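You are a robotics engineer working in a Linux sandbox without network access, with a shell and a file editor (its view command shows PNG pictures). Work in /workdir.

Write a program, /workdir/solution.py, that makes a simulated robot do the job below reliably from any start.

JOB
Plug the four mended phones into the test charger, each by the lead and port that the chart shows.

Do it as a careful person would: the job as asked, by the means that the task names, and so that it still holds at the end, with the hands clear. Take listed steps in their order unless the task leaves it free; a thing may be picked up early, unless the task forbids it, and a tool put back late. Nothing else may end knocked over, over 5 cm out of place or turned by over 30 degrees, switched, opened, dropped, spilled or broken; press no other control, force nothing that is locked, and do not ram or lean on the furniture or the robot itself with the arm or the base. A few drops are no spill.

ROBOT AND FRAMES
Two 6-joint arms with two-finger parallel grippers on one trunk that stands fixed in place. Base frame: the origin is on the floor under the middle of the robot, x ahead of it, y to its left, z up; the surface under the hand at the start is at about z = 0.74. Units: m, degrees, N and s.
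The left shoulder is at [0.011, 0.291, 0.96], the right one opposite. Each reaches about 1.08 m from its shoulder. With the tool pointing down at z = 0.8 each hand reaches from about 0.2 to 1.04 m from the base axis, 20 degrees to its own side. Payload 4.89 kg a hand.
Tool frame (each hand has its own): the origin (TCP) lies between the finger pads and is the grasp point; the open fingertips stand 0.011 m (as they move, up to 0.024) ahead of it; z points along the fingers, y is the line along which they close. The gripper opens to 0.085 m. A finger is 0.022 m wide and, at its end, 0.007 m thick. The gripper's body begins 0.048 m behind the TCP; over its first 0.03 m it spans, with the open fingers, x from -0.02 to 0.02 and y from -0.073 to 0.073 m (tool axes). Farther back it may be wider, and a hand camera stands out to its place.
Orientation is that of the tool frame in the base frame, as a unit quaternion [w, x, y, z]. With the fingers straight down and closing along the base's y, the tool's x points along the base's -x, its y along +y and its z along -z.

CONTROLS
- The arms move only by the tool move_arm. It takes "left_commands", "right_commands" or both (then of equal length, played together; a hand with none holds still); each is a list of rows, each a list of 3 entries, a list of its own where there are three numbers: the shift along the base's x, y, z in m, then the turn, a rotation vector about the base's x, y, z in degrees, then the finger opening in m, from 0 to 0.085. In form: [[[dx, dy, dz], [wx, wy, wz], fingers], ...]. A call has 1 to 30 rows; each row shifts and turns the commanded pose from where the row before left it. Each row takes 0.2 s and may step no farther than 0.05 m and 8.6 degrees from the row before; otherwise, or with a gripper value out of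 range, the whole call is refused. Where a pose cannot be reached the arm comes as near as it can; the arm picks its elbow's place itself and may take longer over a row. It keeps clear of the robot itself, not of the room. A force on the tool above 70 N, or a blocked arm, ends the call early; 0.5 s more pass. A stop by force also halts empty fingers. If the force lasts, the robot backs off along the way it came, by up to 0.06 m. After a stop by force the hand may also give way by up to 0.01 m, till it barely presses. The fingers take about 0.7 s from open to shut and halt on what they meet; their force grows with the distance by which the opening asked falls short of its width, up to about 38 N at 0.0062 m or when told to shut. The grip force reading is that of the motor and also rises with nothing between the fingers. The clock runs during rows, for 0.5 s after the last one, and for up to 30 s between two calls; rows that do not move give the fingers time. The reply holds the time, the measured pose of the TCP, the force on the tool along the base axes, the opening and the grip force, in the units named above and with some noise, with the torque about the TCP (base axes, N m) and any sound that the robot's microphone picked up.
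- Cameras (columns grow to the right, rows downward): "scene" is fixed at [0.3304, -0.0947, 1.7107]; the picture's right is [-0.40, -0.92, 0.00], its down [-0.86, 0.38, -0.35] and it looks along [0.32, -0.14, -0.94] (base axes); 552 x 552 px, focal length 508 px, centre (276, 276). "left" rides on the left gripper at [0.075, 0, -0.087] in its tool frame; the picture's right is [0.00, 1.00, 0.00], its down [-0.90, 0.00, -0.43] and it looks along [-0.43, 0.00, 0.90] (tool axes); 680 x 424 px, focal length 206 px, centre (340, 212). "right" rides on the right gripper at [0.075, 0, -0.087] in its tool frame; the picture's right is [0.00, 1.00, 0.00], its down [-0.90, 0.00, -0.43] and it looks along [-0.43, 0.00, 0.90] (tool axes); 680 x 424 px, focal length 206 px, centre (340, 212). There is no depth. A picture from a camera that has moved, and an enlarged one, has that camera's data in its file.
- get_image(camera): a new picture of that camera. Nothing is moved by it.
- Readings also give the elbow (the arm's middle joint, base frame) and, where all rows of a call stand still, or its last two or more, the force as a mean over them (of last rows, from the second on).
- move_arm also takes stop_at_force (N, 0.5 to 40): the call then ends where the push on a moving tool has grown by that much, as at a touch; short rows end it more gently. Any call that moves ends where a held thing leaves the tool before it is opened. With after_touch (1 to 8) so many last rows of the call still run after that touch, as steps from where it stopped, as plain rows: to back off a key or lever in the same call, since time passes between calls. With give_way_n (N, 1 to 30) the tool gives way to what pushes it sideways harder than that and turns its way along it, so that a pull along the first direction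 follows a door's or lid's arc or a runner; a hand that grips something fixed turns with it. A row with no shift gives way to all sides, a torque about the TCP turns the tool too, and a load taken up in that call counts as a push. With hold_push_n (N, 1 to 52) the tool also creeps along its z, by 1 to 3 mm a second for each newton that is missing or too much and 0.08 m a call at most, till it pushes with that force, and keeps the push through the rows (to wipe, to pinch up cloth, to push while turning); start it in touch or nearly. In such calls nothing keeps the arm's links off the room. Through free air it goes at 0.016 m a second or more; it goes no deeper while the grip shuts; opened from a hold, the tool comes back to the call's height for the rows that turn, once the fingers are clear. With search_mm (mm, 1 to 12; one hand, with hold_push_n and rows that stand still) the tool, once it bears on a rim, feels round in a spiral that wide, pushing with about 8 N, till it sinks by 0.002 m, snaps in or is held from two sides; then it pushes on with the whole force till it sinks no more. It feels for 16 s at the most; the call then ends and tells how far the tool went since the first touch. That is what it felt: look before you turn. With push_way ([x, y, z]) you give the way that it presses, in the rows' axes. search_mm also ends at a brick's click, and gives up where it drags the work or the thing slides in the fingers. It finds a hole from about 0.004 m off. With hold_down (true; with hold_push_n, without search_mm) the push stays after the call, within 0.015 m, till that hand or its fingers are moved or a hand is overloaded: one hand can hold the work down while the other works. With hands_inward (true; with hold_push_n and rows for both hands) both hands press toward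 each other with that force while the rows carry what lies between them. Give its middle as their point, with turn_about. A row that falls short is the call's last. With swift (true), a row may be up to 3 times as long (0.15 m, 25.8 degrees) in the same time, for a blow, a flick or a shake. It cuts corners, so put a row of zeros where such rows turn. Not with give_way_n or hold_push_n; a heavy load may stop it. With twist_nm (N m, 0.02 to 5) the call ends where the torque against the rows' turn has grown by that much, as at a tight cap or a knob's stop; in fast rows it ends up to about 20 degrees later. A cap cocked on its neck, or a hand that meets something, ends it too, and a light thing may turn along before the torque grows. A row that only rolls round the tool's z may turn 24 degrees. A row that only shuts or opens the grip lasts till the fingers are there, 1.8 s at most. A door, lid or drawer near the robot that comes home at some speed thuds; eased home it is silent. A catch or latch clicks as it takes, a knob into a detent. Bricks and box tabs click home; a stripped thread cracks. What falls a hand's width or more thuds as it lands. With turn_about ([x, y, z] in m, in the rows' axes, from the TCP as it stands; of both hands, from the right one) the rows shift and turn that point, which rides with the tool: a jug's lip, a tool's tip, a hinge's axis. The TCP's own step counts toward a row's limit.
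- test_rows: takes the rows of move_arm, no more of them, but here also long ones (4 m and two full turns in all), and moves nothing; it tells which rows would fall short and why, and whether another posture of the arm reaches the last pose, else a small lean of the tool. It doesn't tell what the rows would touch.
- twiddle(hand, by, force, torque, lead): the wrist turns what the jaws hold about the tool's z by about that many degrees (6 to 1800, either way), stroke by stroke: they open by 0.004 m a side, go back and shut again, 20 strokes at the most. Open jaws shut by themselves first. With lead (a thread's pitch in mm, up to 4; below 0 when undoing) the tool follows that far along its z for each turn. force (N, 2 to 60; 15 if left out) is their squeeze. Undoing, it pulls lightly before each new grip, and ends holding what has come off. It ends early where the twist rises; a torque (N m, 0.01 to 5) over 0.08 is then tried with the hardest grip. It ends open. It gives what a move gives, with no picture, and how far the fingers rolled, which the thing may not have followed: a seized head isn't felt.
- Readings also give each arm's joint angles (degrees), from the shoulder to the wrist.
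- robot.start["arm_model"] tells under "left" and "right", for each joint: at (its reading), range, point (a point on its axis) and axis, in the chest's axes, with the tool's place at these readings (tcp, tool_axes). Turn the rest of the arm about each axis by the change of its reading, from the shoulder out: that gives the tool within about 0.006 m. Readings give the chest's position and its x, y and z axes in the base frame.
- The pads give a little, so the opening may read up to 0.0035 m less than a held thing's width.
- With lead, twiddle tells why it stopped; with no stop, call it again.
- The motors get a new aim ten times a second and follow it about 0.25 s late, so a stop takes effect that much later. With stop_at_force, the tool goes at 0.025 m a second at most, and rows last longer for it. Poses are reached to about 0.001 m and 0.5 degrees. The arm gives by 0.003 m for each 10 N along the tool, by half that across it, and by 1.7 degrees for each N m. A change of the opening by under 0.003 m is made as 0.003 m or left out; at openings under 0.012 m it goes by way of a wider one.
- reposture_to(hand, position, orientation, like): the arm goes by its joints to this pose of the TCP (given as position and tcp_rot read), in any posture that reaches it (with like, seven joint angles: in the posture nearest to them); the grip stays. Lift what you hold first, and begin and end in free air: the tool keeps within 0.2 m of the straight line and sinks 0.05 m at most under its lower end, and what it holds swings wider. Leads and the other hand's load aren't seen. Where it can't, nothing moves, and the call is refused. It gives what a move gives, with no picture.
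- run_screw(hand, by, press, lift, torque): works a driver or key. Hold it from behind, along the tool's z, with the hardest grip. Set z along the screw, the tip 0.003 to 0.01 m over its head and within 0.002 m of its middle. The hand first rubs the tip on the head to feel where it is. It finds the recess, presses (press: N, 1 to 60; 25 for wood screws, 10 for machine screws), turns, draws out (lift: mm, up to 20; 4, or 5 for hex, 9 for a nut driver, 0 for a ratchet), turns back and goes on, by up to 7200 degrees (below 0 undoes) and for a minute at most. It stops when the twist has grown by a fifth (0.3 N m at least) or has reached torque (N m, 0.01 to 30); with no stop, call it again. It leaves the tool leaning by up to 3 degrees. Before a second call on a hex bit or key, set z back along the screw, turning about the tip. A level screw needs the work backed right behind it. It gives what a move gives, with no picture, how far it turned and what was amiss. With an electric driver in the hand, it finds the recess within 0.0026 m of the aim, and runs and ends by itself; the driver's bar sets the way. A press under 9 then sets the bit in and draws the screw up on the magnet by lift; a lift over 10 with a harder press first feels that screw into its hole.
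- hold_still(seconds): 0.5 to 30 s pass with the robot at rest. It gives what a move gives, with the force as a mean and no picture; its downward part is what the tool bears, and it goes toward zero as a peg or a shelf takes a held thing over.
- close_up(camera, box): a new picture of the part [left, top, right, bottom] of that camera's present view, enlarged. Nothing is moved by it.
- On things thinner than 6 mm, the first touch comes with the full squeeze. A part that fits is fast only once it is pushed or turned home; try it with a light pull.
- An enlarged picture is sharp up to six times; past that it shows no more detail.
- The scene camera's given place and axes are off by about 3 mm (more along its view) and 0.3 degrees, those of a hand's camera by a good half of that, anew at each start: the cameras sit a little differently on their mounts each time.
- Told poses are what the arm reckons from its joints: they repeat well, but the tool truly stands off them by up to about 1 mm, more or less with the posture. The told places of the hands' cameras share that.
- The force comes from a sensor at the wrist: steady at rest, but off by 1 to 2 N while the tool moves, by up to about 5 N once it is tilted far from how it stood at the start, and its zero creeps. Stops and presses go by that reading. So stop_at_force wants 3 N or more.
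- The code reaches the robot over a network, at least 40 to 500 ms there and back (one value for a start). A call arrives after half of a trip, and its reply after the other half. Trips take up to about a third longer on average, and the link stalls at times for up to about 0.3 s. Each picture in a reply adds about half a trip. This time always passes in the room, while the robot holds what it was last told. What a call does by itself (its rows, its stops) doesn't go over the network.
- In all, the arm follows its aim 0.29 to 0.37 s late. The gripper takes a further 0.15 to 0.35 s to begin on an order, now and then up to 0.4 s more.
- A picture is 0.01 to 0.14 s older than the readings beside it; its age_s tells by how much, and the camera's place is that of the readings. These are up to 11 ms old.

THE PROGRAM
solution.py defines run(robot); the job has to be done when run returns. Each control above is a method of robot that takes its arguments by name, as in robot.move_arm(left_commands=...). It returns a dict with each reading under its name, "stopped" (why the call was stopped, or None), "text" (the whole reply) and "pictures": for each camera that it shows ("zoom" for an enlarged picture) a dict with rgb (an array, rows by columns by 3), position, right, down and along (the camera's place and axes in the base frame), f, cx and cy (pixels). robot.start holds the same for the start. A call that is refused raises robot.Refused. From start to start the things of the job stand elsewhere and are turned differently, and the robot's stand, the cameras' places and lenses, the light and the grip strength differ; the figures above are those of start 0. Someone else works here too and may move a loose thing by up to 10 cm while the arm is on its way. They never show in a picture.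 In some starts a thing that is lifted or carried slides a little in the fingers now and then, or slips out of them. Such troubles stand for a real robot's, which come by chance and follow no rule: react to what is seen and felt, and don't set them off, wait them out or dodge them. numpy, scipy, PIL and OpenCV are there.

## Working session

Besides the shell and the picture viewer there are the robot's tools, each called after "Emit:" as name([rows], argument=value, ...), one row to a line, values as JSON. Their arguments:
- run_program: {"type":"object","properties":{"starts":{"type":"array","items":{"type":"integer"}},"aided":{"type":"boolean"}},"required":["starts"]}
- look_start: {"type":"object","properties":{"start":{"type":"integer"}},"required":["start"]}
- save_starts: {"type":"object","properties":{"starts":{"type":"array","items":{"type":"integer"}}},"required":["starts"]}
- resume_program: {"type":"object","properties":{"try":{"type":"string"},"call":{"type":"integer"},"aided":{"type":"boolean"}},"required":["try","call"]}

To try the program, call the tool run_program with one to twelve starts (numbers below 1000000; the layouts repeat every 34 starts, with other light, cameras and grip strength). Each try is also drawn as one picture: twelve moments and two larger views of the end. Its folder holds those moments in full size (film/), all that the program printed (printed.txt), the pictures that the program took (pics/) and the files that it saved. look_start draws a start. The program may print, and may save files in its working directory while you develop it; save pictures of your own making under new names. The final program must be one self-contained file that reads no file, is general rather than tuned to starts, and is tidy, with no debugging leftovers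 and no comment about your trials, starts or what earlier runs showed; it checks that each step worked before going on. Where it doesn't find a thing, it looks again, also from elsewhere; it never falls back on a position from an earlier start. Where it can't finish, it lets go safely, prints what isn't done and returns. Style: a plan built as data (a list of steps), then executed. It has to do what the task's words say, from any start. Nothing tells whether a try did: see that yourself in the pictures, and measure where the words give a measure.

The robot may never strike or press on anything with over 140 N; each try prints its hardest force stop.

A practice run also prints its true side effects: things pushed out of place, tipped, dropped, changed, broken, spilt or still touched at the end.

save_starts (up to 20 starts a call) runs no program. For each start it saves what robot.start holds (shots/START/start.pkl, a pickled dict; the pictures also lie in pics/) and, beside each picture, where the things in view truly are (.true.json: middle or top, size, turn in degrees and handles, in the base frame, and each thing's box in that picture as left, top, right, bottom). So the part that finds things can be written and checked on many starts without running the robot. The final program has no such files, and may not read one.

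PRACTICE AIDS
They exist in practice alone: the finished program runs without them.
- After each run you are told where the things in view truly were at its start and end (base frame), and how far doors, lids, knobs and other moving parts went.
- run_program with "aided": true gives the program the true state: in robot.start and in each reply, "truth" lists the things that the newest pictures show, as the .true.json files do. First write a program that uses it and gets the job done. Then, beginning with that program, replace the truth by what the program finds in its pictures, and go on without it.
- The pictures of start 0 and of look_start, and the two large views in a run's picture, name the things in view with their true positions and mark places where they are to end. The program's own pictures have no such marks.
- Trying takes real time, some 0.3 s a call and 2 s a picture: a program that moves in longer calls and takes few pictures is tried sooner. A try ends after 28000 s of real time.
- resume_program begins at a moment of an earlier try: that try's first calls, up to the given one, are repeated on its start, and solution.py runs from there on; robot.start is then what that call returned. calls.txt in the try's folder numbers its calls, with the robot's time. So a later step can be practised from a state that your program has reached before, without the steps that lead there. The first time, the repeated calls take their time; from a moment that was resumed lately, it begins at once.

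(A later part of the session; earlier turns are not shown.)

Emit:
run_program(starts=[41,42,13,14,15,16,17,18,19,20,21,22])

```text
start 41: the program ran to its end; ended at 2417 s after 1397 calls; force stops 0; side effects: none; picture: runs/030_start41/film.png
truly, at the start (base frame, m): yellow lead middle [0.629, -0.163, 0.743]; wide yellow plug middle [0.709, -0.101, 0.744], turned -67.0 degrees; slim yellow plug middle [0.729, -0.147, 0.744], turned -67.0 degrees; blue lead middle [0.635, -0.209, 0.743]; wide blue plug middle [0.745, -0.219, 0.744], turned -103.0 degrees; slim blue plug middle [0.714, -0.259, 0.744], turned -107.0 degrees; orange lead middle [0.614, -0.381, 0.742]; wide orange plug middle [0.705, -0.335, 0.744], turned -77.0 degrees; slim orange plug middle [0.716, -0.383, 0.744], turned -77.0 degrees; red lead middle [0.691, 0.0, 0.742]; wide red plug middle [0.797, 0.0, 0.744], turned -117.0 degrees; slim red plug middle [0.774, -0.044, 0.744], turned -117.0 degrees; bridge contact middle [0.656, 0.071, 0.755], turned -90.0 degrees; minus contact middle [0.656, 0.119, 0.755], turned -90.0 degrees; plus contact middle [0.722, 0.071, 0.755], turned -90.0 degrees; bridge contact middle [0.722, 0.119, 0.755], turned -90.0 degrees
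truly, at the end (base frame, m): yellow lead middle [0.665, -0.161, 0.75]; wide yellow plug middle [0.756, -0.209, 0.75], turned 36.0 degrees; blue lead middle [0.751, -0.205, 0.776]; wide blue plug middle [0.826, -0.193, 0.789], turned 91.0 degrees; slim blue plug middle [0.598, -0.152, 0.744], turned -112.0 degrees; orange lead middle [0.857, -0.317, 0.849]; wide orange plug middle [0.826, -0.237, 0.789], turned 90.0 degrees; slim orange plug middle [0.903, -0.338, 0.899], turned 91.0 degrees; red lead middle [0.888, -0.23, 0.886]; wide red plug middle [0.826, -0.281, 0.789], turned 91.0 degrees; slim red plug middle [0.903, -0.256, 0.899], turned 90.0 degrees; pink phone middle [0.903, -0.174, 0.816], turned -90.0 degrees; black phone middle [0.903, -0.256, 0.816], turned -90.0 degrees; white phone middle [0.903, -0.092, 0.816], turned -90.0 degrees; green phone middle [0.903, -0.338, 0.816], turned -90.0 degrees; charge test chart middle [1.064, -0.156, 0.933], turned -85.0 degrees
its plug is not to be seen
the lead cannot be taken as it lies
the lead cannot be taken as it lies
the fingers came down on something
the fingers came down on something
the fingers came down on something
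the lead cannot be taken as it lies
the lead cannot be taken as it lies
the lead cannot be taken as it lies
the lead cannot be taken as it lies
the lead cannot be taken as it lies
the lead cannot be taken as it lies
the lead cannot be taken as it lies
the lead cannot be taken as it lies
the lead cannot be taken as it lies
the lead cannot be taken as it lies
the lead cannot be taken as it lies
the lead cannot be taken as it lies
the lead cannot be taken as it lies
the lead cannot be taken as it lies
Not done: the yellow lead into port 1.
Not done: the yellow lead into the pink phone.
Not done: the blue lead into the white phone.

start 42: the program ran to its end; ended at 2227 s after 1086 calls; force stops 0; side effects: pack sensor tipped; picture: runs/030_start42/film.png
truly, at the start (base frame, m): yellow lead middle [0.666, -0.162, 0.742]; wide yellow plug middle [0.741, -0.094, 0.744], turned -63.0 degrees; slim yellow plug middle [0.765, -0.138, 0.744], turned -62.0 degrees; blue lead middle [0.649, -0.197, 0.744]; wide blue plug middle [0.75, -0.202, 0.745], turned -107.0 degrees; slim blue plug middle [0.736, -0.249, 0.744], turned -105.0 degrees; orange lead middle [0.654, -0.362, 0.742]; wide orange plug middle [0.756, -0.363, 0.744], turned -105.0 degrees; slim orange plug middle [0.743, -0.412, 0.744], turned -105.0 degrees; red lead middle [0.708, 0.004, 0.742]; wide red plug middle [0.806, 0.033, 0.744], turned -88.0 degrees; slim red plug middle [0.808, -0.017, 0.744], turned -88.0 degrees; bridge contact middle [0.656, 0.121, 0.755], turned -90.0 degrees; minus contact middle [0.656, 0.169, 0.755], turned -90.0 degrees; plus contact middle [0.722, 0.121, 0.755], turned -90.0 degrees; bridge contact middle [0.722, 0.169, 0.755], turned -90.0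 degrees
truly, at the end (base frame, m): yellow lead middle [0.879, -0.115, 0.884]; wide yellow plug middle [0.826, -0.099, 0.789], turned 89.0 degrees; slim yellow plug middle [0.904, -0.124, 0.902], turned 90.0 degrees; blue lead middle [0.886, -0.055, 0.851]; wide blue plug middle [0.826, -0.143, 0.788], turned 90.0 degrees; slim blue plug middle [0.903, -0.042, 0.899], turned 90.0 degrees; orange lead middle [0.881, -0.209, 0.884]; wide orange plug middle [0.826, -0.187, 0.788], turned 90.0 degrees; slim orange plug middle [0.903, -0.288, 0.899], turned 91.0 degrees; red lead middle [0.854, -0.21, 0.849]; wide red plug middle [0.826, -0.231, 0.789], turned 89.0 degrees; slim red plug middle [0.903, -0.206, 0.899], turned 90.0 degrees; black phone middle [0.903, -0.206, 0.816], turned -90.0 degrees; green phone middle [0.903, -0.288, 0.816], turned -90.0 degrees; pink phone middle [0.903, -0.124, 0.816], turned -90.0 degrees; white phone middle [0.903, -0.042, 0.816], turned -90.0 degrees
the fingers did not get the plug by its sides
the fingers did not get the plug by its sides
the fingers did not get the plug by its sides
its plug is not to be seen
its plug is not to be seen
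its plug is not to be seen
the lead cannot be taken as it lies
its plug is not to be seen
the fingers came down on something
the fingers came down on something
the lead cannot be taken as it lies
the lead cannot be taken as it lies
the lead cannot be taken as it lies
the fingers did not get the plug by its sides

start 13: the program ran to its end; ended at 1278 s after 632 calls; force stops 0; side effects: none; picture: runs/030_start13/film.png
truly, at the start (base frame, m): yellow lead middle [0.566, -0.192, 0.742]; wide yellow plug middle [0.636, -0.118, 0.744], turned -58.0 degrees; slim yellow plug middle [0.663, -0.16, 0.744], turned -58.0 degrees; blue lead middle [0.604, -0.294, 0.743]; wide blue plug middle [0.683, -0.226, 0.744], turned -69.0 degrees; slim blue plug middle [0.701, -0.273, 0.744], turned -69.0 degrees; orange lead middle [0.549, -0.369, 0.742]; wide orange plug middle [0.626, -0.303, 0.744], turned -64.0 degrees; slim orange plug middle [0.648, -0.347, 0.744], turned -64.0 degrees; red lead middle [0.645, -0.034, 0.742]; wide red plug middle [0.717, 0.039, 0.744], turned -59.0 degrees; slim red plug middle [0.742, -0.004, 0.744], turned -59.0 degrees; bridge contact middle [0.606, 0.121, 0.755], turned -90.0 degrees; minus contact middle [0.606, 0.169, 0.755], turned -90.0 degrees; plus contact middle [0.672, 0.121, 0.755], turned -90.0 degrees; bridge contact middle [0.672, 0.169, 0.755], turned -90.0 degrees
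truly, at the end (base frame, m): yellow lead middle [0.801, -0.143, 0.863]; wide yellow plug middle [0.776, -0.099, 0.789], turned 89.0 degrees; slim yellow plug middle [0.853, -0.123, 0.9], turned 93.0 degrees; blue lead middle [0.815, -0.068, 0.854]; wide blue plug middle [0.776, -0.142, 0.789], turned 89.0 degrees; slim blue plug middle [0.853, -0.042, 0.899], turned 90.0 degrees; orange lead middle [0.814, -0.264, 0.847]; wide orange plug middle [0.776, -0.187, 0.789], turned 91.0 degrees; slim orange plug middle [0.853, -0.288, 0.899], turned 92.0 degrees; red lead middle [0.808, -0.23, 0.853]; wide red plug middle [0.776, -0.231, 0.788], turned 90.0 degrees; slim red plug middle [0.853, -0.206, 0.899], turned -91.0 degrees; black phone middle [0.853, -0.206, 0.816], turned -90.0 degrees; green phone middle [0.854, -0.288, 0.816], turned -90.0 degrees; pink phone middle [0.853, -0.124, 0.816], turned -90.0 degrees; white phone middle [0.853, -0.042, 0.816], turned -90.0 degrees
the fingers came down on something
the fingers came down on something
the fingers came down on something
the fingers came down on something
the fingers came down on something
the fingers did not get the lead

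start 14: the program ran to its end; ended at 1212 s after 595 calls; force stops 0; side effects: none; picture: runs/030_start14/film.png
truly, at the start (base frame, m): yellow lead middle [0.662, -0.153, 0.742]; wide yellow plug middle [0.755, -0.113, 0.744], turned -80.0 degrees; slim yellow plug middle [0.763, -0.162, 0.744], turned -80.0 degrees; blue lead middle [0.66, -0.25, 0.743]; wide blue plug middle [0.758, -0.28, 0.744], turned -122.0 degrees; slim blue plug middle [0.731, -0.322, 0.744], turned -123.0 degrees; orange lead middle [0.561, -0.408, 0.741]; wide orange plug middle [0.647, -0.352, 0.744], turned -71.0 degrees; slim orange plug middle [0.662, -0.4, 0.744], turned -71.0 degrees; red lead middle [0.624, -0.033, 0.742]; wide red plug middle [0.716, 0.011, 0.744], turned -79.0 degrees; slim red plug middle [0.725, -0.038, 0.744], turned -79.0 degrees; bridge contact middle [0.656, 0.071, 0.755], turned -90.0 degrees; minus contact middle [0.656, 0.119, 0.755], turned -90.0 degrees; plus contact middle [0.722, 0.071, 0.755], turned -90.0 degrees; bridge contact middle [0.722, 0.119, 0.755], turned -90.0 degrees
truly, at the end (base frame, m): yellow lead middle [0.872, -0.12, 0.876]; wide yellow plug middle [0.826, -0.149, 0.789], turned 90.0 degrees; slim yellow plug middle [0.903, -0.174, 0.899], turned 90.0 degrees; blue lead middle [0.883, -0.11, 0.851]; wide blue plug middle [0.826, -0.193, 0.788], turned 89.0 degrees; slim blue plug middle [0.903, -0.092, 0.899], turned 89.0 degrees; orange lead middle [0.854, -0.318, 0.852]; wide orange plug middle [0.826, -0.237, 0.789], turned 90.0 degrees; slim orange plug middle [0.903, -0.338, 0.899], turned 90.0 degrees; red lead middle [0.876, -0.239, 0.863]; wide red plug middle [0.826, -0.281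, 0.789], turned 90.0 degrees; slim red plug middle [0.903, -0.256, 0.899], turned 88.0 degrees; black phone middle [0.903, -0.256, 0.816], turned -90.0 degrees; green phone middle [0.903, -0.338, 0.816], turned -90.0 degrees; pink phone middle [0.903, -0.174, 0.816], turned -90.0 degrees; white phone middle [0.903, -0.092, 0.816], turned -90.0 degrees
the fingers did not get the plug by its sides
the fingers did not get the plug by its sides

start 15: the program ran to its end; ended at 947 s after 403 calls; force stops 0; side effects: none; picture: runs/030_start15/film.png
truly, at the start (base frame, m): yellow lead middle [0.609, -0.111, 0.742]; wide yellow plug middle [0.709, -0.09, 0.744], turned -93.0 degrees; slim yellow plug middle [0.706, -0.14, 0.744], turned -93.0 degrees; blue lead middle [0.652, -0.255, 0.743]; wide blue plug middle [0.747, -0.213, 0.744], turned -80.0 degrees; slim blue plug middle [0.752, -0.263, 0.745], turned -79.0 degrees; orange lead middle [0.697, -0.293, 0.742]; wide orange plug middle [0.798, -0.305, 0.744], turned -112.0 degrees; slim orange plug middle [0.78, -0.352, 0.744], turned -112.0 degrees; red lead middle [0.772, 0.037, 0.742]; wide red plug middle [0.875, 0.026, 0.744], turned -113.0 degrees; slim red plug middle [0.855, -0.02, 0.744], turned -113.0 degrees; bridge contact middle [0.656, 0.121, 0.755], turned -90.0 degrees; minus contact middle [0.656, 0.169, 0.755], turned -90.0 degrees; plus contact middle [0.722, 0.121, 0.755], turned -90.0 degrees; bridge contact middle [0.722, 0.169, 0.755], turned -90.0 degrees
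truly, at the end (base frame, m): yellow lead middle [0.881, -0.074, 0.886]; wide yellow plug middle [0.827, -0.099, 0.789], turned 90.0 degrees; slim yellow plug middle [0.903, -0.124, 0.899], turned 88.0 degrees; blue lead middle [0.859, -0.067, 0.858]; wide blue plug middle [0.825, -0.143, 0.789], turned 90.0 degrees; slim blue plug middle [0.902, -0.041, 0.899], turned 90.0 degrees; orange lead middle [0.878, -0.196, 0.883]; wide orange plug middle [0.826, -0.187, 0.789], turned 90.0 degrees; slim orange plug middle [0.903, -0.288, 0.899], turned 90.0 degrees; red lead middle [0.871, -0.186, 0.872]; wide red plug middle [0.826, -0.231, 0.788], turned 90.0 degrees; slim red plug middle [0.903, -0.206, 0.899], turned 90.0 degrees; black phone middle [0.903, -0.206, 0.816], turned -90.0 degrees; green phone middle [0.903, -0.288, 0.816], turned -90.0 degrees; pink phone middle [0.903, -0.124, 0.816], turned -90.0 degrees; white phone middle [0.903, -0.042, 0.816], turned -90.0 degrees

start 16: the program ran to its end; ended at 1087 s after 523 calls; force stops 0; side effects: none; picture: runs/030_start16/film.png
truly, at the start (base frame, m): yellow lead middle [0.619, -0.092, 0.742]; wide yellow plug middle [0.711, -0.049, 0.744], turned -79.0 degrees; slim yellow plug middle [0.72, -0.098, 0.744], turned -79.0 degrees; blue lead middle [0.599, -0.205, 0.742]; wide blue plug middle [0.694, -0.17, 0.744], turned -84.0 degrees; slim blue plug middle [0.699, -0.219, 0.744], turned -84.0 degrees; orange lead middle [0.713, -0.351, 0.742]; wide orange plug middle [0.815, -0.354, 0.744], turned -106.0 degrees; slim orange plug middle [0.801, -0.402, 0.744], turned -106.0 degrees; red lead middle [0.602, 0.036, 0.742]; wide red plug middle [0.704, 0.038, 0.744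], turned -104.0 degrees; slim red plug middle [0.692, -0.011, 0.744], turned -104.0 degrees; bridge contact middle [0.656, 0.121, 0.755], turned -90.0 degrees; minus contact middle [0.656, 0.169, 0.755], turned -90.0 degrees; plus contact middle [0.722, 0.121, 0.755], turned -90.0 degrees; green phone middle [0.903, -0.288, 0.816], turned -90.0 degrees
truly, at the end (base frame, m): yellow lead middle [0.873, -0.076, 0.875]; wide yellow plug middle [0.826, -0.099, 0.789], turned 90.0 degrees; slim yellow plug middle [0.903, -0.124, 0.899], turned 91.0 degrees; blue lead middle [0.877, -0.055, 0.864]; wide blue plug middle [0.826, -0.143, 0.789], turned 91.0 degrees; slim blue plug middle [0.903, -0.042, 0.899], turned 90.0 degrees; orange lead middle [0.878, -0.209, 0.888]; wide orange plug middle [0.826, -0.187, 0.788], turned 90.0 degrees; slim orange plug middle [0.903, -0.288, 0.899], turned 90.0 degrees; red lead middle [0.873, -0.183, 0.878]; wide red plug middle [0.826, -0.231, 0.788], turned 90.0 degrees; slim red plug middle [0.903, -0.206, 0.899], turned 88.0 degrees; black phone middle [0.903, -0.206, 0.816], turned -90.0 degrees; green phone middle [0.903, -0.288, 0.816], turned -90.0 degrees; pink phone middle [0.903, -0.124, 0.816], turned -90.0 degrees; white phone middle [0.903, -0.042, 0.816], turned -90.0 degrees
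the fingers did not get the plug by its sides

start 17: the program ran to its end; ended at 1035 s after 442 calls; force stops 0; side effects: none; picture: runs/030_start17/film.png
truly, at the start (base frame, m): yellow lead middle [0.614, -0.168, 0.742]; wide yellow plug middle [0.701, -0.116, 0.744], turned -73.0 degrees; slim yellow plug middle [0.715, -0.163, 0.744], turned -78.0 degrees; blue lead middle [0.595, -0.267, 0.742]; wide blue plug middle [0.682, -0.227, 0.744], turned -82.0 degrees; slim blue plug middle [0.703, -0.275, 0.744], turned -88.0 degrees; orange lead middle [0.673, -0.411, 0.742]; wide orange plug middle [0.752, -0.348, 0.744], turned -66.0 degrees; slim orange plug middle [0.773, -0.393, 0.744], turned -66.0 degrees; red lead middle [0.54, 0.019, 0.742]; wide red plug middle [0.636, 0.053, 0.744], turned -85.0 degrees; slim red plug middle [0.64, 0.003, 0.744], turned -85.0 degrees; bridge contact middle [0.606, 0.121, 0.755], turned -90.0 degrees; minus contact middle [0.606, 0.169, 0.755], turned -90.0 degrees; plus contact middle [0.672, 0.121, 0.755], turned -90.0 degrees; bridge contact middle [0.672, 0.169, 0.755], turned -90.0 degrees
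truly, at the end (base frame, m): yellow lead middle [0.817, -0.149, 0.854]; wide yellow plug middle [0.776, -0.099, 0.789], turned 89.0 degrees; slim yellow plug middle [0.853, -0.124, 0.899], turned 91.0 degrees; blue lead middle [0.813, -0.068, 0.856]; wide blue plug middle [0.776, -0.143, 0.789], turned 88.0 degrees; slim blue plug middle [0.853, -0.042, 0.899], turned 89.0 degrees; orange lead middle [0.809, -0.266, 0.848]; wide orange plug middle [0.776, -0.187, 0.789], turned 90.0 degrees; slim orange plug middle [0.853, -0.288, 0.899], turned 91.0 degrees; red lead middle [0.826, -0.202, 0.871]; wide red plug middle [0.776, -0.231, 0.789], turned 90.0 degrees; slim red plug middle [0.853, -0.206, 0.899], turned -92.0 degrees; black phone middle [0.853, -0.206, 0.816], turned -90.0 degrees; green phone middle [0.853, -0.288, 0.816], turned -90.0 degrees; pink phone middle [0.853, -0.124, 0.816], turned -90.0 degrees; white phone middle [0.853, -0.042, 0.816], turned -90.0 degrees

start 18: the program ran to its end; ended at 944 s after 455 calls; force stops 0; side effects: none; picture: runs/030_start18/film.png
truly, at the start (base frame, m): yellow lead middle [0.63, -0.188, 0.742]; wide yellow plug middle [0.699, -0.114, 0.744], turned -57.0 degrees; slim yellow plug middle [0.726, -0.156, 0.744], turned -57.0 degrees; blue lead middle [0.663, -0.286, 0.742]; wide blue plug middle [0.746, -0.228, 0.744], turned -69.0 degrees; slim blue plug middle [0.764, -0.275, 0.744], turned -69.0 degrees; orange lead middle [0.706, -0.436, 0.742]; wide orange plug middle [0.779, -0.366, 0.744], turned -61.0 degrees; slim orange plug middle [0.804, -0.41, 0.744], turned -61.0 degrees; red lead middle [0.617, 0.055, 0.742]; wide red plug middle [0.722, 0.053, 0.744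], turned -113.0 degrees; slim red plug middle [0.702, 0.007, 0.744], turned -113.0 degrees; bridge contact middle [0.656, 0.121, 0.755], turned -90.0 degrees; minus contact middle [0.656, 0.169, 0.755], turned -90.0 degrees; plus contact middle [0.722, 0.121, 0.755], turned -90.0 degrees; bridge contact middle [0.722, 0.169, 0.755], turned -90.0 degrees
truly, at the end (base frame, m): yellow lead middle [0.859, -0.148, 0.862]; wide yellow plug middle [0.826, -0.098, 0.789], turned 90.0 degrees; slim yellow plug middle [0.903, -0.124, 0.899], turned 92.0 degrees; blue lead middle [0.854, -0.07, 0.857]; wide blue plug middle [0.825, -0.143, 0.789], turned 90.0 degrees; slim blue plug middle [0.903, -0.042, 0.899], turned 90.0 degrees; orange lead middle [0.861, -0.265, 0.846]; wide orange plug middle [0.826, -0.186, 0.789], turned 89.0 degrees; slim orange plug middle [0.903, -0.288, 0.899], turned 91.0 degrees; red lead middle [0.873, -0.178, 0.877]; wide red plug middle [0.827, -0.231, 0.789], turned 90.0 degrees; slim red plug middle [0.903, -0.205, 0.899], turned 90.0 degrees; black phone middle [0.903, -0.206, 0.816], turned -90.0 degrees; green phone middle [0.904, -0.288, 0.816], turned -90.0 degrees; pink phone middle [0.903, -0.124, 0.816], turned -90.0 degrees; white phone middle [0.903, -0.042, 0.816], turned -90.0 degrees

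start 19: the program ran to its end; ended at 926 s after 423 calls; force stops 0; side effects: none; picture: runs/030_start19/film.png
truly, at the start (base frame, m): yellow lead middle [0.575, -0.102, 0.742]; wide yellow plug middle [0.677, -0.098, 0.744], turned -102.0 degrees; slim yellow plug middle [0.666, -0.147, 0.744], turned -102.0 degrees; blue lead middle [0.564, -0.227, 0.742]; wide blue plug middle [0.659, -0.189, 0.744], turned -83.0 degrees; slim blue plug middle [0.665, -0.239, 0.744], turned -83.0 degrees; orange lead middle [0.542, -0.393, 0.742]; wide orange plug middle [0.625, -0.336, 0.744], turned -70.0 degrees; slim orange plug middle [0.642, -0.382, 0.744], turned -70.0 degrees; red lead middle [0.593, 0.014, 0.742]; wide red plug middle [0.692, -0.009, 0.744], turned -118.0 degrees; slim red plug middle [0.669, -0.054, 0.744], turned -118.0 degrees; bridge contact middle [0.606, 0.121, 0.755], turned -90.0 degrees; minus contact middle [0.606, 0.169, 0.755], turned -90.0 degrees; plus contact middle [0.672, 0.121, 0.755], turned -90.0 degrees; bridge contact middle [0.672, 0.169, 0.755], turned -90.0 degrees
truly, at the end (base frame, m): yellow lead middle [0.851, -0.077, 0.867]; wide yellow plug middle [0.776, -0.099, 0.789], turned 90.0 degrees; slim yellow plug middle [0.853, -0.123, 0.899], turned 90.0 degrees; blue lead middle [0.832, -0.059, 0.859]; wide blue plug middle [0.776, -0.143, 0.788], turned 91.0 degrees; slim blue plug middle [0.853, -0.042, 0.899], turned 89.0 degrees; orange lead middle [0.807, -0.267, 0.851]; wide orange plug middle [0.776, -0.186, 0.789], turned 90.0 degrees; slim orange plug middle [0.853, -0.288, 0.899], turned 90.0 degrees; red lead middle [0.844, -0.183, 0.885]; wide red plug middle [0.776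, -0.23, 0.789], turned 90.0 degrees; slim red plug middle [0.853, -0.206, 0.899], turned 90.0 degrees; black phone middle [0.853, -0.206, 0.816], turned -90.0 degrees; green phone middle [0.854, -0.288, 0.816], turned -90.0 degrees; pink phone middle [0.853, -0.124, 0.816], turned -90.0 degrees; white phone middle [0.853, -0.042, 0.816], turned -90.0 degrees

start 20: the program ran to its end; ended at 870 s after 348 calls; force stops 0; side effects: none; picture: runs/030_start20/film.png
truly, at the start (base frame, m): yellow lead middle [0.623, -0.134, 0.742]; wide yellow plug middle [0.724, -0.131, 0.744], turned -103.0 degrees; slim yellow plug middle [0.713, -0.18, 0.744], turned -103.0 degrees; blue lead middle [0.629, -0.223, 0.742]; wide blue plug middle [0.728, -0.248, 0.744], turned -118.0 degrees; slim blue plug middle [0.704, -0.292, 0.744], turned -118.0 degrees; orange lead middle [0.66, -0.325, 0.742]; wide orange plug middle [0.762, -0.341, 0.744], turned -118.0 degrees; slim orange plug middle [0.739, -0.385, 0.744], turned -118.0 degrees; red lead middle [0.76, -0.016, 0.742]; wide red plug middle [0.862, -0.008, 0.744], turned -100.0 degrees; slim red plug middle [0.853, -0.057, 0.744], turned -100.0 degrees; bridge contact middle [0.656, 0.071, 0.755], turned -90.0 degrees; minus contact middle [0.656, 0.119, 0.755], turned -90.0 degrees; plus contact middle [0.722, 0.071, 0.755], turned -90.0 degrees; bridge contact middle [0.722, 0.119, 0.755], turned -90.0 degrees
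truly, at the end (base frame, m): yellow lead middle [0.882, -0.125, 0.885]; wide yellow plug middle [0.826, -0.149, 0.789], turned 90.0 degrees; slim yellow plug middle [0.903, -0.174, 0.899], turned 89.0 degrees; blue lead middle [0.877, -0.104, 0.863]; wide blue plug middle [0.826, -0.193, 0.789], turned 90.0 degrees; slim blue plug middle [0.902, -0.093, 0.9], turned 92.0 degrees; orange lead middle [0.879, -0.262, 0.882]; wide orange plug middle [0.826, -0.237, 0.788], turned 90.0 degrees; slim orange plug middle [0.903, -0.338, 0.899], turned 90.0 degrees; red lead middle [0.876, -0.256, 0.866]; wide red plug middle [0.826, -0.281, 0.788], turned 90.0 degrees; slim red plug middle [0.903, -0.256, 0.899], turned -90.0 degrees; black phone middle [0.903, -0.256, 0.816], turned -90.0 degrees; green phone middle [0.903, -0.338, 0.816], turned -90.0 degrees; pink phone middle [0.903, -0.174, 0.816], turned -90.0 degrees; white phone middle [0.903, -0.092, 0.816], turned -90.0 degrees

start 21: the program ran to its end; ended at 1118 s after 493 calls; force stops 0; side effects: none; picture: runs/030_start21/film.png
truly, at the start (base frame, m): yellow lead middle [0.674, -0.26, 0.742]; wide yellow plug middle [0.764, -0.212, 0.744], turned -76.0 degrees; slim yellow plug middle [0.776, -0.261, 0.744], turned -76.0 degrees; blue lead middle [0.658, -0.379, 0.742]; wide blue plug middle [0.75, -0.336, 0.744], turned -79.0 degrees; slim blue plug middle [0.76, -0.385, 0.744], turned -79.0 degrees; orange lead middle [0.611, -0.461, 0.743]; wide orange plug middle [0.684, -0.39, 0.745], turned -60.0 degrees; slim orange plug middle [0.709, -0.434, 0.744], turned -60.0 degrees; red lead middle [0.612, -0.047, 0.742]; wide red plug middle [0.714, -0.052, 0.744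], turned -109.0 degrees; slim red plug middle [0.698, -0.099, 0.744], turned -109.0 degrees; bridge contact middle [0.656, 0.021, 0.755], turned -90.0 degrees; minus contact middle [0.656, 0.069, 0.755], turned -90.0 degrees; plus contact middle [0.722, 0.021, 0.755], turned -90.0 degrees; bridge contact middle [0.722, 0.069, 0.755], turned -90.0 degrees
truly, at the end (base frame, m): yellow lead middle [0.853, -0.244, 0.86]; wide yellow plug middle [0.826, -0.199, 0.789], turned 90.0 degrees; slim yellow plug middle [0.903, -0.224, 0.899], turned 91.0 degrees; blue lead middle [0.855, -0.169, 0.865]; wide blue plug middle [0.826, -0.242, 0.789], turned 89.0 degrees; slim blue plug middle [0.903, -0.142, 0.899], turned 90.0 degrees; orange lead middle [0.855, -0.369, 0.854]; wide orange plug middle [0.826, -0.286, 0.789], turned 90.0 degrees; slim orange plug middle [0.903, -0.388, 0.899], turned 90.0 degrees; red lead middle [0.85, -0.29, 0.869]; wide red plug middle [0.826, -0.331, 0.789], turned 91.0 degrees; slim red plug middle [0.902, -0.305, 0.899], turned 90.0 degrees; black phone middle [0.903, -0.306, 0.816], turned -90.0 degrees; green phone middle [0.904, -0.388, 0.816], turned -90.0 degrees; pink phone middle [0.903, -0.224, 0.816], turned -90.0 degrees; white phone middle [0.903, -0.142, 0.816], turned -90.0 degrees

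start 22: the program ran to its end; ended at 993 s after 439 calls; force stops 0; side effects: none; picture: runs/030_start22/film.png
truly, at the start (base frame, m): yellow lead middle [0.601, -0.153, 0.742]; wide yellow plug middle [0.684, -0.12, 0.744], turned -84.0 degrees; slim yellow plug middle [0.71, -0.156, 0.744], turned -89.0 degrees; blue lead middle [0.672, -0.208, 0.742]; wide blue plug middle [0.77, -0.179, 0.744], turned -88.0 degrees; slim blue plug middle [0.771, -0.229, 0.744], turned -88.0 degrees; orange lead middle [0.757, -0.298, 0.742]; wide orange plug middle [0.849, -0.34, 0.744], turned -129.0 degrees; slim orange plug middle [0.818, -0.379, 0.744], turned -129.0 degrees; red lead middle [0.627, -0.053, 0.742]; wide red plug middle [0.718, -0.009, 0.744], turned -78.0 degrees; slim red plug middle [0.728, -0.058, 0.744], turned -80.0 degrees; bridge contact middle [0.656, 0.121, 0.755], turned -90.0 degrees; minus contact middle [0.656, 0.169, 0.755], turned -90.0 degrees; plus contact middle [0.722, 0.121, 0.755], turned -90.0 degrees; bridge contact middle [0.722, 0.169, 0.755], turned -90.0 degrees
truly, at the end (base frame, m): yellow lead middle [0.877, -0.068, 0.863]; wide yellow plug middle [0.826, -0.099, 0.789], turned 90.0 degrees; slim yellow plug middle [0.903, -0.123, 0.899], turned 91.0 degrees; blue lead middle [0.882, -0.06, 0.856]; wide blue plug middle [0.826, -0.143, 0.788], turned 91.0 degrees; slim blue plug middle [0.903, -0.042, 0.899], turned 89.0 degrees; orange lead middle [0.879, -0.207, 0.886]; wide orange plug middle [0.826, -0.187, 0.789], turned 90.0 degrees; slim orange plug middle [0.903, -0.287, 0.899], turned 90.0 degrees; red lead middle [0.873, -0.183, 0.874]; wide red plug middle [0.826, -0.231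, 0.788], turned 91.0 degrees; slim red plug middle [0.903, -0.206, 0.899], turned 89.0 degrees; black phone middle [0.903, -0.206, 0.816], turned -90.0 degrees; green phone middle [0.903, -0.288, 0.816], turned -90.0 degrees; pink phone middle [0.903, -0.124, 0.816], turned -90.0 degrees; white phone middle [0.903, -0.042, 0.816], turned -90.0 degrees
```

```bash
cd /workdir; grep -v "kept\|sight\|spot 0.[4-9]\|spot 1" runs/030_start41/log.txt | cut -c1-150 | head -230
```

```text
charger [ 0.8251 -0.2149  0.776 ]
fixture (array([ 0.8258, -0.2154,  0.7758]), np.float64(-0.13741304762687276), array([[ 0.9033, -0.0926,  0.8857],
       [ 0.903 , -0.1746,  0.8857],
       [ 0.9028, -0.2566,  0.8857],
       [ 0.9026, -0.3386,  0.8857]]), array([-0.6864, -0.1961, -0.9869, -0.0429, -0.034 , -0.0165]))
chart [(1, 'yellow', 'pink'), (2, 'blue', 'white'), (3, 'orange', 'green'), (4, 'red', 'black')]
  covered yellow 1
  covered blue 1
  covered orange 0
  covered red 0
STEP the orange lead into port 3 0 (62.0, 6, 49)
  spot 0.07 0.34 wide p[ 0.7038 -0.3355  0.7439] head 13 pitch -0 roll 3
  spot 0.27 0.09 wide p[ 0.7144 -0.3833  0.7461] head 14 pitch 1 roll 90
  grasp (np.float64(0.7), 0.029)
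  hover 0.12 wide p[ 0.704  -0.3352  0.744 ] head 13 pitch -0 roll 3
  closed 0.0173 [-0.6  0.8  0.3]
  tilt [ 0.  -0.8 -0. ]
  inspect [0.11 0.15] [ 1.2 -0.1 -1.3] [ 0. -0. -0.] wide p[ 0.8248 -0.2385  0.8217] head 60 pitch -90 roll 50
  push 20 [10.  -0.  -0.5] snap 0.0168
review []
  covered yellow 1
  covered blue 3
  covered orange 0
  covered red 0
STEP the orange lead into the green phone 0 (157.2, 12, 86)
  spot 0.1 1.0 slim p[ 0.6948 -0.3802  0.7437] head -89 pitch 2 roll 1
  spot 0.11 1.0 slim p[ 0.6946 -0.3804  0.7437] head -89 pitch 2 roll 0
  grasp (np.float64(0.8), 0.025)
  hover 0.09 slim p[ 0.6948 -0.3806  0.7434] head -89 pitch 1 roll 0
  closed 0.0127 [ 0.1 -0.1  0.6]
  tilt [-0.2 -0.7 -0. ]
  inspect [0.08 0.3 ] [ 0.1 -0.2 -0.5] [-0.2 -0.  -0. ] slim p[ 0.9026 -0.3383  0.9294] head -4 pitch -90 roll -2
  push 20 [ 6.8 -0.   0.4] snap 0.0127
review []
  covered yellow 1
  covered blue 1
  covered red 0
STEP the red lead into port 4 0 (241.4, 16, 129)
  spot 0.08 0.32 wide p[ 0.796  -0.0003  0.7442] head -27 pitch -0 roll -4
  spot 0.28 0.08 wide p[ 0.7728 -0.0447  0.746 ] head -28 pitch 0 roll -90
  spot 0.08 0.33 wide p[ 0.7962 -0.0004  0.7441] head -27 pitch 0 roll -5
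  spot 0.27 0.08 wide p[ 0.7735 -0.0447  0.7452] head -27 pitch 0 roll -90
  grasp (np.float64(0.8), 0.029)
  hover 0.07 wide p[ 0.7964 -0.0004  0.744 ] head -27 pitch -0 roll -4
  closed 0.0168 [-0.7  0.4  0.3]
  tilt [-0.1 -0.2  0. ]
  inspect [0.06 0.13] [ 0.9 -0.2 -1.2] [-0.1 -0.   0. ] wide p[ 0.8245 -0.2818  0.8224] head -113 pitch -90 roll 87
  push 20 [ 9.6 -0.  -0.3] snap 0.0173
review []
  covered yellow 1
  covered blue 1
  covered red 0
STEP the red lead into the black phone 0 (351.2, 25, 172)
  spot 0.11 1.0 slim p[ 0.7457 -0.1262  0.749 ] head 134 pitch -28 roll -7
  spot 0.09 1.0 slim p[ 0.7455 -0.1263  0.7492] head 134 pitch -29 roll -7
  grasp (np.float64(3.1), 0.025)
  hover 0.09 slim p[ 0.7456 -0.1261  0.7491] head 133 pitch -29 roll -5
  closed 0.0132 [ 0.1 -0.4 -0.7]
  tilt [-0.  -2.7 -0. ]
  inspect [0.07 0.28] [ 0.6 -0.3 -0.3] [-0. -0.  0.] slim p[ 0.9028 -0.2574  0.9294] head 136 pitch -90 roll 68
  push 20 [7.4 0.  0.5] snap 0.0127
review []
  covered yellow 1
  covered blue 1
STEP the yellow lead into port 1 0 (435.0, 29, 214)
  spot 0.09 0.37 wide p[ 0.7084 -0.1023  0.7436] head 23 pitch 0 roll -0
  spot 0.27 0.15 wide p[ 0.7282 -0.148   0.7434] head 22 pitch -0 roll -0
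  spot 0.09 0.36 wide p[ 0.7084 -0.1023  0.7436] head 23 pitch 0 roll -0
  spot 0.08 0.38 wide p[ 0.7085 -0.1018  0.7436] head 23 pitch 0 roll -0
  spot 0.24 0.15 wide p[ 0.728  -0.1476  0.7449] head 23 pitch 0 roll 90
  grasp (np.float64(1.1), 0.029)
  hover 0.07 wide p[ 0.7086 -0.1018  0.7436] head 23 pitch -0 roll 0
  closed 0.0168 [0.3 0.3 0.2]
  tilt [ 0.  -1.6 -0. ]
  inspect [0.04 0.1 ] [ 1.1 -0.3 -1.2] [-0.  -0.1 -0. ] wide p[ 0.8254 -0.1492  0.822 ] head 30 pitch -90 roll 25
  push 20 [ 9.8 -0.2 -0.1] snap 0.0173
review []
  covered yellow 0
  covered blue 1
STEP the yellow lead into the pink phone 0 (539.5, 37, 256)
  spot 0.23 1.0 slim p[ 0.7363 -0.1534  0.7459] head 12 pitch -0 roll 89
  grasp []
  lay_out 0.0 0.1
  closed 0.0079 [ 0.2  0.  -0.8]
  lay_pose [-0.184  0.017 -0.036] -145 -52
  arm pop None
  arm thud None
review ['the yellow lead into port 1', 'the yellow lead into the pink phone']
review ['the yellow lead into port 1', 'the yellow lead into the pink phone']
  covered yellow 0
  covered blue 1
STEP the yellow lead into port 1 1 (591.0, 40, 284)
  spot 0.09 0.35 wide p[ 0.7591 -0.2553  0.748 ] head 19 pitch 1 roll -35
  spot 0.26 0.13 wide p[ 0.7496 -0.2216  0.7432] head -126 pitch 0 roll 0
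  grasp []
  lay_out 0.0 0.1
  closed 0.0108 [0.3 0.9 7.3]
  lay_pose [-0.07  -0.04  -0.036] 0 -52
review ['the yellow lead into port 1', 'the yellow lead into the pink phone']
review ['the yellow lead into port 1', 'the yellow lead into the pink phone']
  covered yellow 0
  covered blue 0
STEP the yellow lead into port 1 2 (640.1, 46, 313)
  spot 0.26 0.14 wide p[ 0.747  -0.217   0.7435] head -127 pitch 0 roll -1
  spot 0.1 0.26 wide p[ 0.7546 -0.2616  0.7492] head 2 pitch -6 roll 90
  spot 0.1 0.3 wide p[ 0.7546 -0.2617  0.7491] head 2 pitch -6 roll 89
  spot 0.26 0.13 wide p[ 0.746  -0.2165  0.7465] head -129 pitch 0 roll -39
  spot 0.07 0.17 wide p[ 0.755  -0.2618  0.7491] head 2 pitch -6 roll 90
  grasp []
  lay_out 0.0 0.0
  closed 0.0092 [-0.1  0.5 -0.5]
  lay_pose [-0.07  -0.06  -0.036] 0 -52
review ['the yellow lead into port 1', 'the yellow lead into the pink phone']
review ['the yellow lead into port 1', 'the yellow lead into the pink phone']
  covered yellow 0
  covered blue 0
STEP the yellow lead into port 1 3 (695.6, 54, 347)
  spot 0.29 0.14 wide p[ 0.7472 -0.2181  0.743 ] head -132 pitch 0 roll -1
  spot 0.08 0.33 wide p[ 0.7533 -0.2865  0.7494] head -9 pitch -7 roll 86
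  grasp []
  lay_out 0.0 0.0
  closed 0.0089 [-0.3 -0.2 -0.6]
  lay_pose [-0.07  -0.08  -0.036] 0 -52
review ['the yellow lead into port 1', 'the yellow lead into the pink phone']
review ['the yellow lead into port 1', 'the yellow lead into the pink phone']
  covered yellow 0
  covered blue 1
STEP the yellow lead into port 1 4 (741.8, 58, 375)
  spot 0.28 0.16 wide p[ 0.7465 -0.2191  0.7436] head -137 pitch 0 roll -6
  spot 0.1 0.32 wide p[ 0.7532 -0.3014  0.7495] head -10 pitch -7 roll 87
  spot 0.1 0.33 wide p[ 0.7531 -0.3014  0.7495] head -10 pitch -7 roll 87
  grasp []
  lay_out 0.0 0.1
  closed 0.0089 [ 0.8 -0.4 -1.1]
  lay_pose [-0.07  -0.08  -0.036] -40 52
  arm thud None
review ['the yellow lead into port 1', 'the yellow lead into the pink phone']
review ['the yellow lead into port 1', 'the yellow lead into the pink phone']
  covered yellow 0
  covered blue 0
STEP the blue lead into port 2 0 (789.8, 64, 403)
  spot 0.35 0.22 wide p[ 0.6468 -0.283   0.7475] head -98 pitch 0 roll -59
  grasp []
  spot 0.36 0.22 wide p[ 0.6461 -0.2789  0.7441] head 98 pitch -0 roll 5
  spot 0.37 0.22 wide p[ 0.6457 -0.2759  0.7446] head 101 pitch -2 roll 4
  TROUBLE its plug is not to be seen
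review ['the yellow lead into port 1', 'the yellow lead into the pink phone', 'the blue lead into port 2']
review ['the yellow lead into port 1', 'the yellow lead into the pink phone', 'the blue lead into port 2']
  covered yellow 0
  covered blue 0
STEP the blue lead into port 2 1 (830.2, 73, 427)
  spot 0.34 0.19 wide p[ 0.6465 -0.2829  0.7435] head -101 pitch -0 roll 4
  grasp []
  spot 0.32 0.2 wide p[ 0.6461 -0.283   0.7429] head -102 pitch 0 roll 0
  TROUBLE the lead cannot be taken as it lies
review ['the yellow lead into port 1', 'the yellow lead into the pink phone', 'the blue lead into port 2']
review ['the yellow lead into port 1', 'the yellow lead into the pink phone', 'the blue lead into port 2']
  covered yellow 0
  covered blue 0
STEP the blue lead into port 2 2 (865.1, 81, 450)
  spot 0.32 0.2 wide p[ 0.6478 -0.282   0.7473] head -97 pitch -0 roll -79
  grasp []
  spot 0.34 0.21 wide p[ 0.6456 -0.2786  0.7438] head 103 pitch 0 roll 1
  spot 0.33 0.4 wide p[ 0.6375 -0.2579  0.751 ] head 97 pitch -15 roll -88
  lay_out 0.0 2.3
  closed 0.0092 [-0.3 -0.2  0.3]
  lay_pose [-0.07  -0.08  -0.036] 0 -52
review ['the yellow lead into port 1', 'the yellow lead into the pink phone', 'the blue lead into port 2']
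review ['the yellow lead into port 1', 'the yellow lead into the pink phone', 'the blue lead into port 2']
  covered yellow 1
  covered blue 0
STEP the blue lead into port 2 3 (933.0, 89, 485)
  spot 0.1 0.33 wide p[ 0.7434 -0.2878  0.7467] head 99 pitch -11 roll -5
  spot 0.3 0.11 wide p[ 0.6833 -0.3905  0.7433] head -92 pitch -1 roll 0
  spot 0.1 0.33 wide p[ 0.7433 -0.2876  0.7463] head 98 pitch -12 roll 0
  spot 0.27 0.12 wide p[ 0.6809 -0.3896  0.7474] head -93 pitch 0 roll -50
  grasp None
  spot 0.1 0.35 wide p[ 0.7433 -0.2877  0.7466] head 98 pitch -13 roll 1
  spot 0.3 0.09 wide p[ 0.6814 -0.3888  0.747 ] head -95 pitch 0 roll -45
  lay_out 0.058 6.3
  closed 0.0019 [ 0.6 -0.2 -0.1]
  lay_pose [-0.128 -0.16  -0.036] 0 0
review ['the yellow lead into port 1', 'the yellow lead into the pink phone', 'the blue lead into port 2']
review ['the yellow lead into port 1', 'the yellow lead into the pink phone', 'the blue lead into port 2']
  covered yellow 0
  covered blue 0
STEP the blue lead into port 2 4 (1011.2, 99, 526)
  spot 0.17 0.37 wide p[ 0.6551 -0.3967  0.7446] head -151 pitch 0 roll 8
  spot 0.19 0.07 wide p[ 0.6384 -0.3453  0.7453] head 132 pitch 0 roll 90
  grasp None
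  spot 0.18 0.37 wide p[ 0.6554 -0.3965  0.7463] head -151 pitch 7 roll 8
  spot 0.18 0.09 wide p[ 0.6384 -0.3456  0.7457] head 132 pitch 0 roll 90
  TROUBLE the lead cannot be taken as it lies
review ['the yellow lead into port 1', 'the yellow lead into the pink phone', 'the blue lead into port 2']
review ['the yellow lead into port 1', 'the yellow lead into the pink phone', 'the blue lead into port 2']
  covered yellow 0
  covered blue 0
STEP the yellow lead into port 1 5 (1045.8, 109, 549)
  spot 0.34 0.47 wide p[ 0.735  -0.2477  0.7534] head 48 pitch 48 roll 21
  spot 0.09 0.18 wide p[ 0.742  -0.3489  0.7496] head -27 pitch -8 roll 89
  spot 0.33 0.45 wide p[ 0.7338 -0.2502  0.7538] head -154 pitch -59 roll -43
  spot 0.08 0.21 wide p[ 0.7423 -0.3491  0.7493] head -27 pitch -7 roll -90
  grasp []
  lay_out 0.0 0.1
  closed 0.0089 [ 0.  -0.4  0.5]
  lay_pose [-0.07  -0.14  -0.036] 0 -52
review ['the yellow lead into port 1', 'the yellow lead into the pink phone', 'the blue lead into port 2']
review ['the yellow lead into port 1', 'the yellow lead into the pink phone', 'the blue lead into port 2']
  covered yellow 0
  covered blue 0
STEP the yellow lead into port 1 6 (1100.5, 116, 583)
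  spot 0.09 0.29 wide p[ 0.7524 -0.3612  0.749 ] head -17 pitch -6 roll 88
  spot 0.38 0.19 wide p[ 0.7252 -0.2613  0.7484] head -173 pitch -29 roll -2
  spot 0.08 0.29 wide p[ 0.7529 -0.3612  0.7491] head -16 pitch -6 roll 88
  grasp []
  lay_out 0.0 0.1
  closed 0.0092 [-0.4 -0.1 -0.7]
  lay_pose [-0.07  -0.14  -0.036] 0 -52
review ['the yellow lead into port 1', 'the yellow lead into the pink phone', 'the blue lead into port 2']
review ['the yellow lead into port 1', 'the yellow lead into the pink phone', 'the blue lead into port 2']
  covered yellow 0
  covered blue 0
STEP the yellow lead into port 1 7 (1158.5, 124, 617)
  spot 0.29 0.22 wide p[ 0.7225 -0.263   0.7446] head -178 pitch -0 roll -14
  spot 0.09 0.26 wide p[ 0.7532 -0.3613  0.749 ] head -15 pitch -6 roll 90
  spot 0.09 0.28 wide p[ 0.7531 -0.3613  0.749 ] head -15 pitch -6 roll 90
  grasp []
  lay_out 0.0 0.1
  closed 0.0092 [0.1 0.2 0.4]
  lay_pose [-0.07  -0.14  -0.036] 0 -52
```

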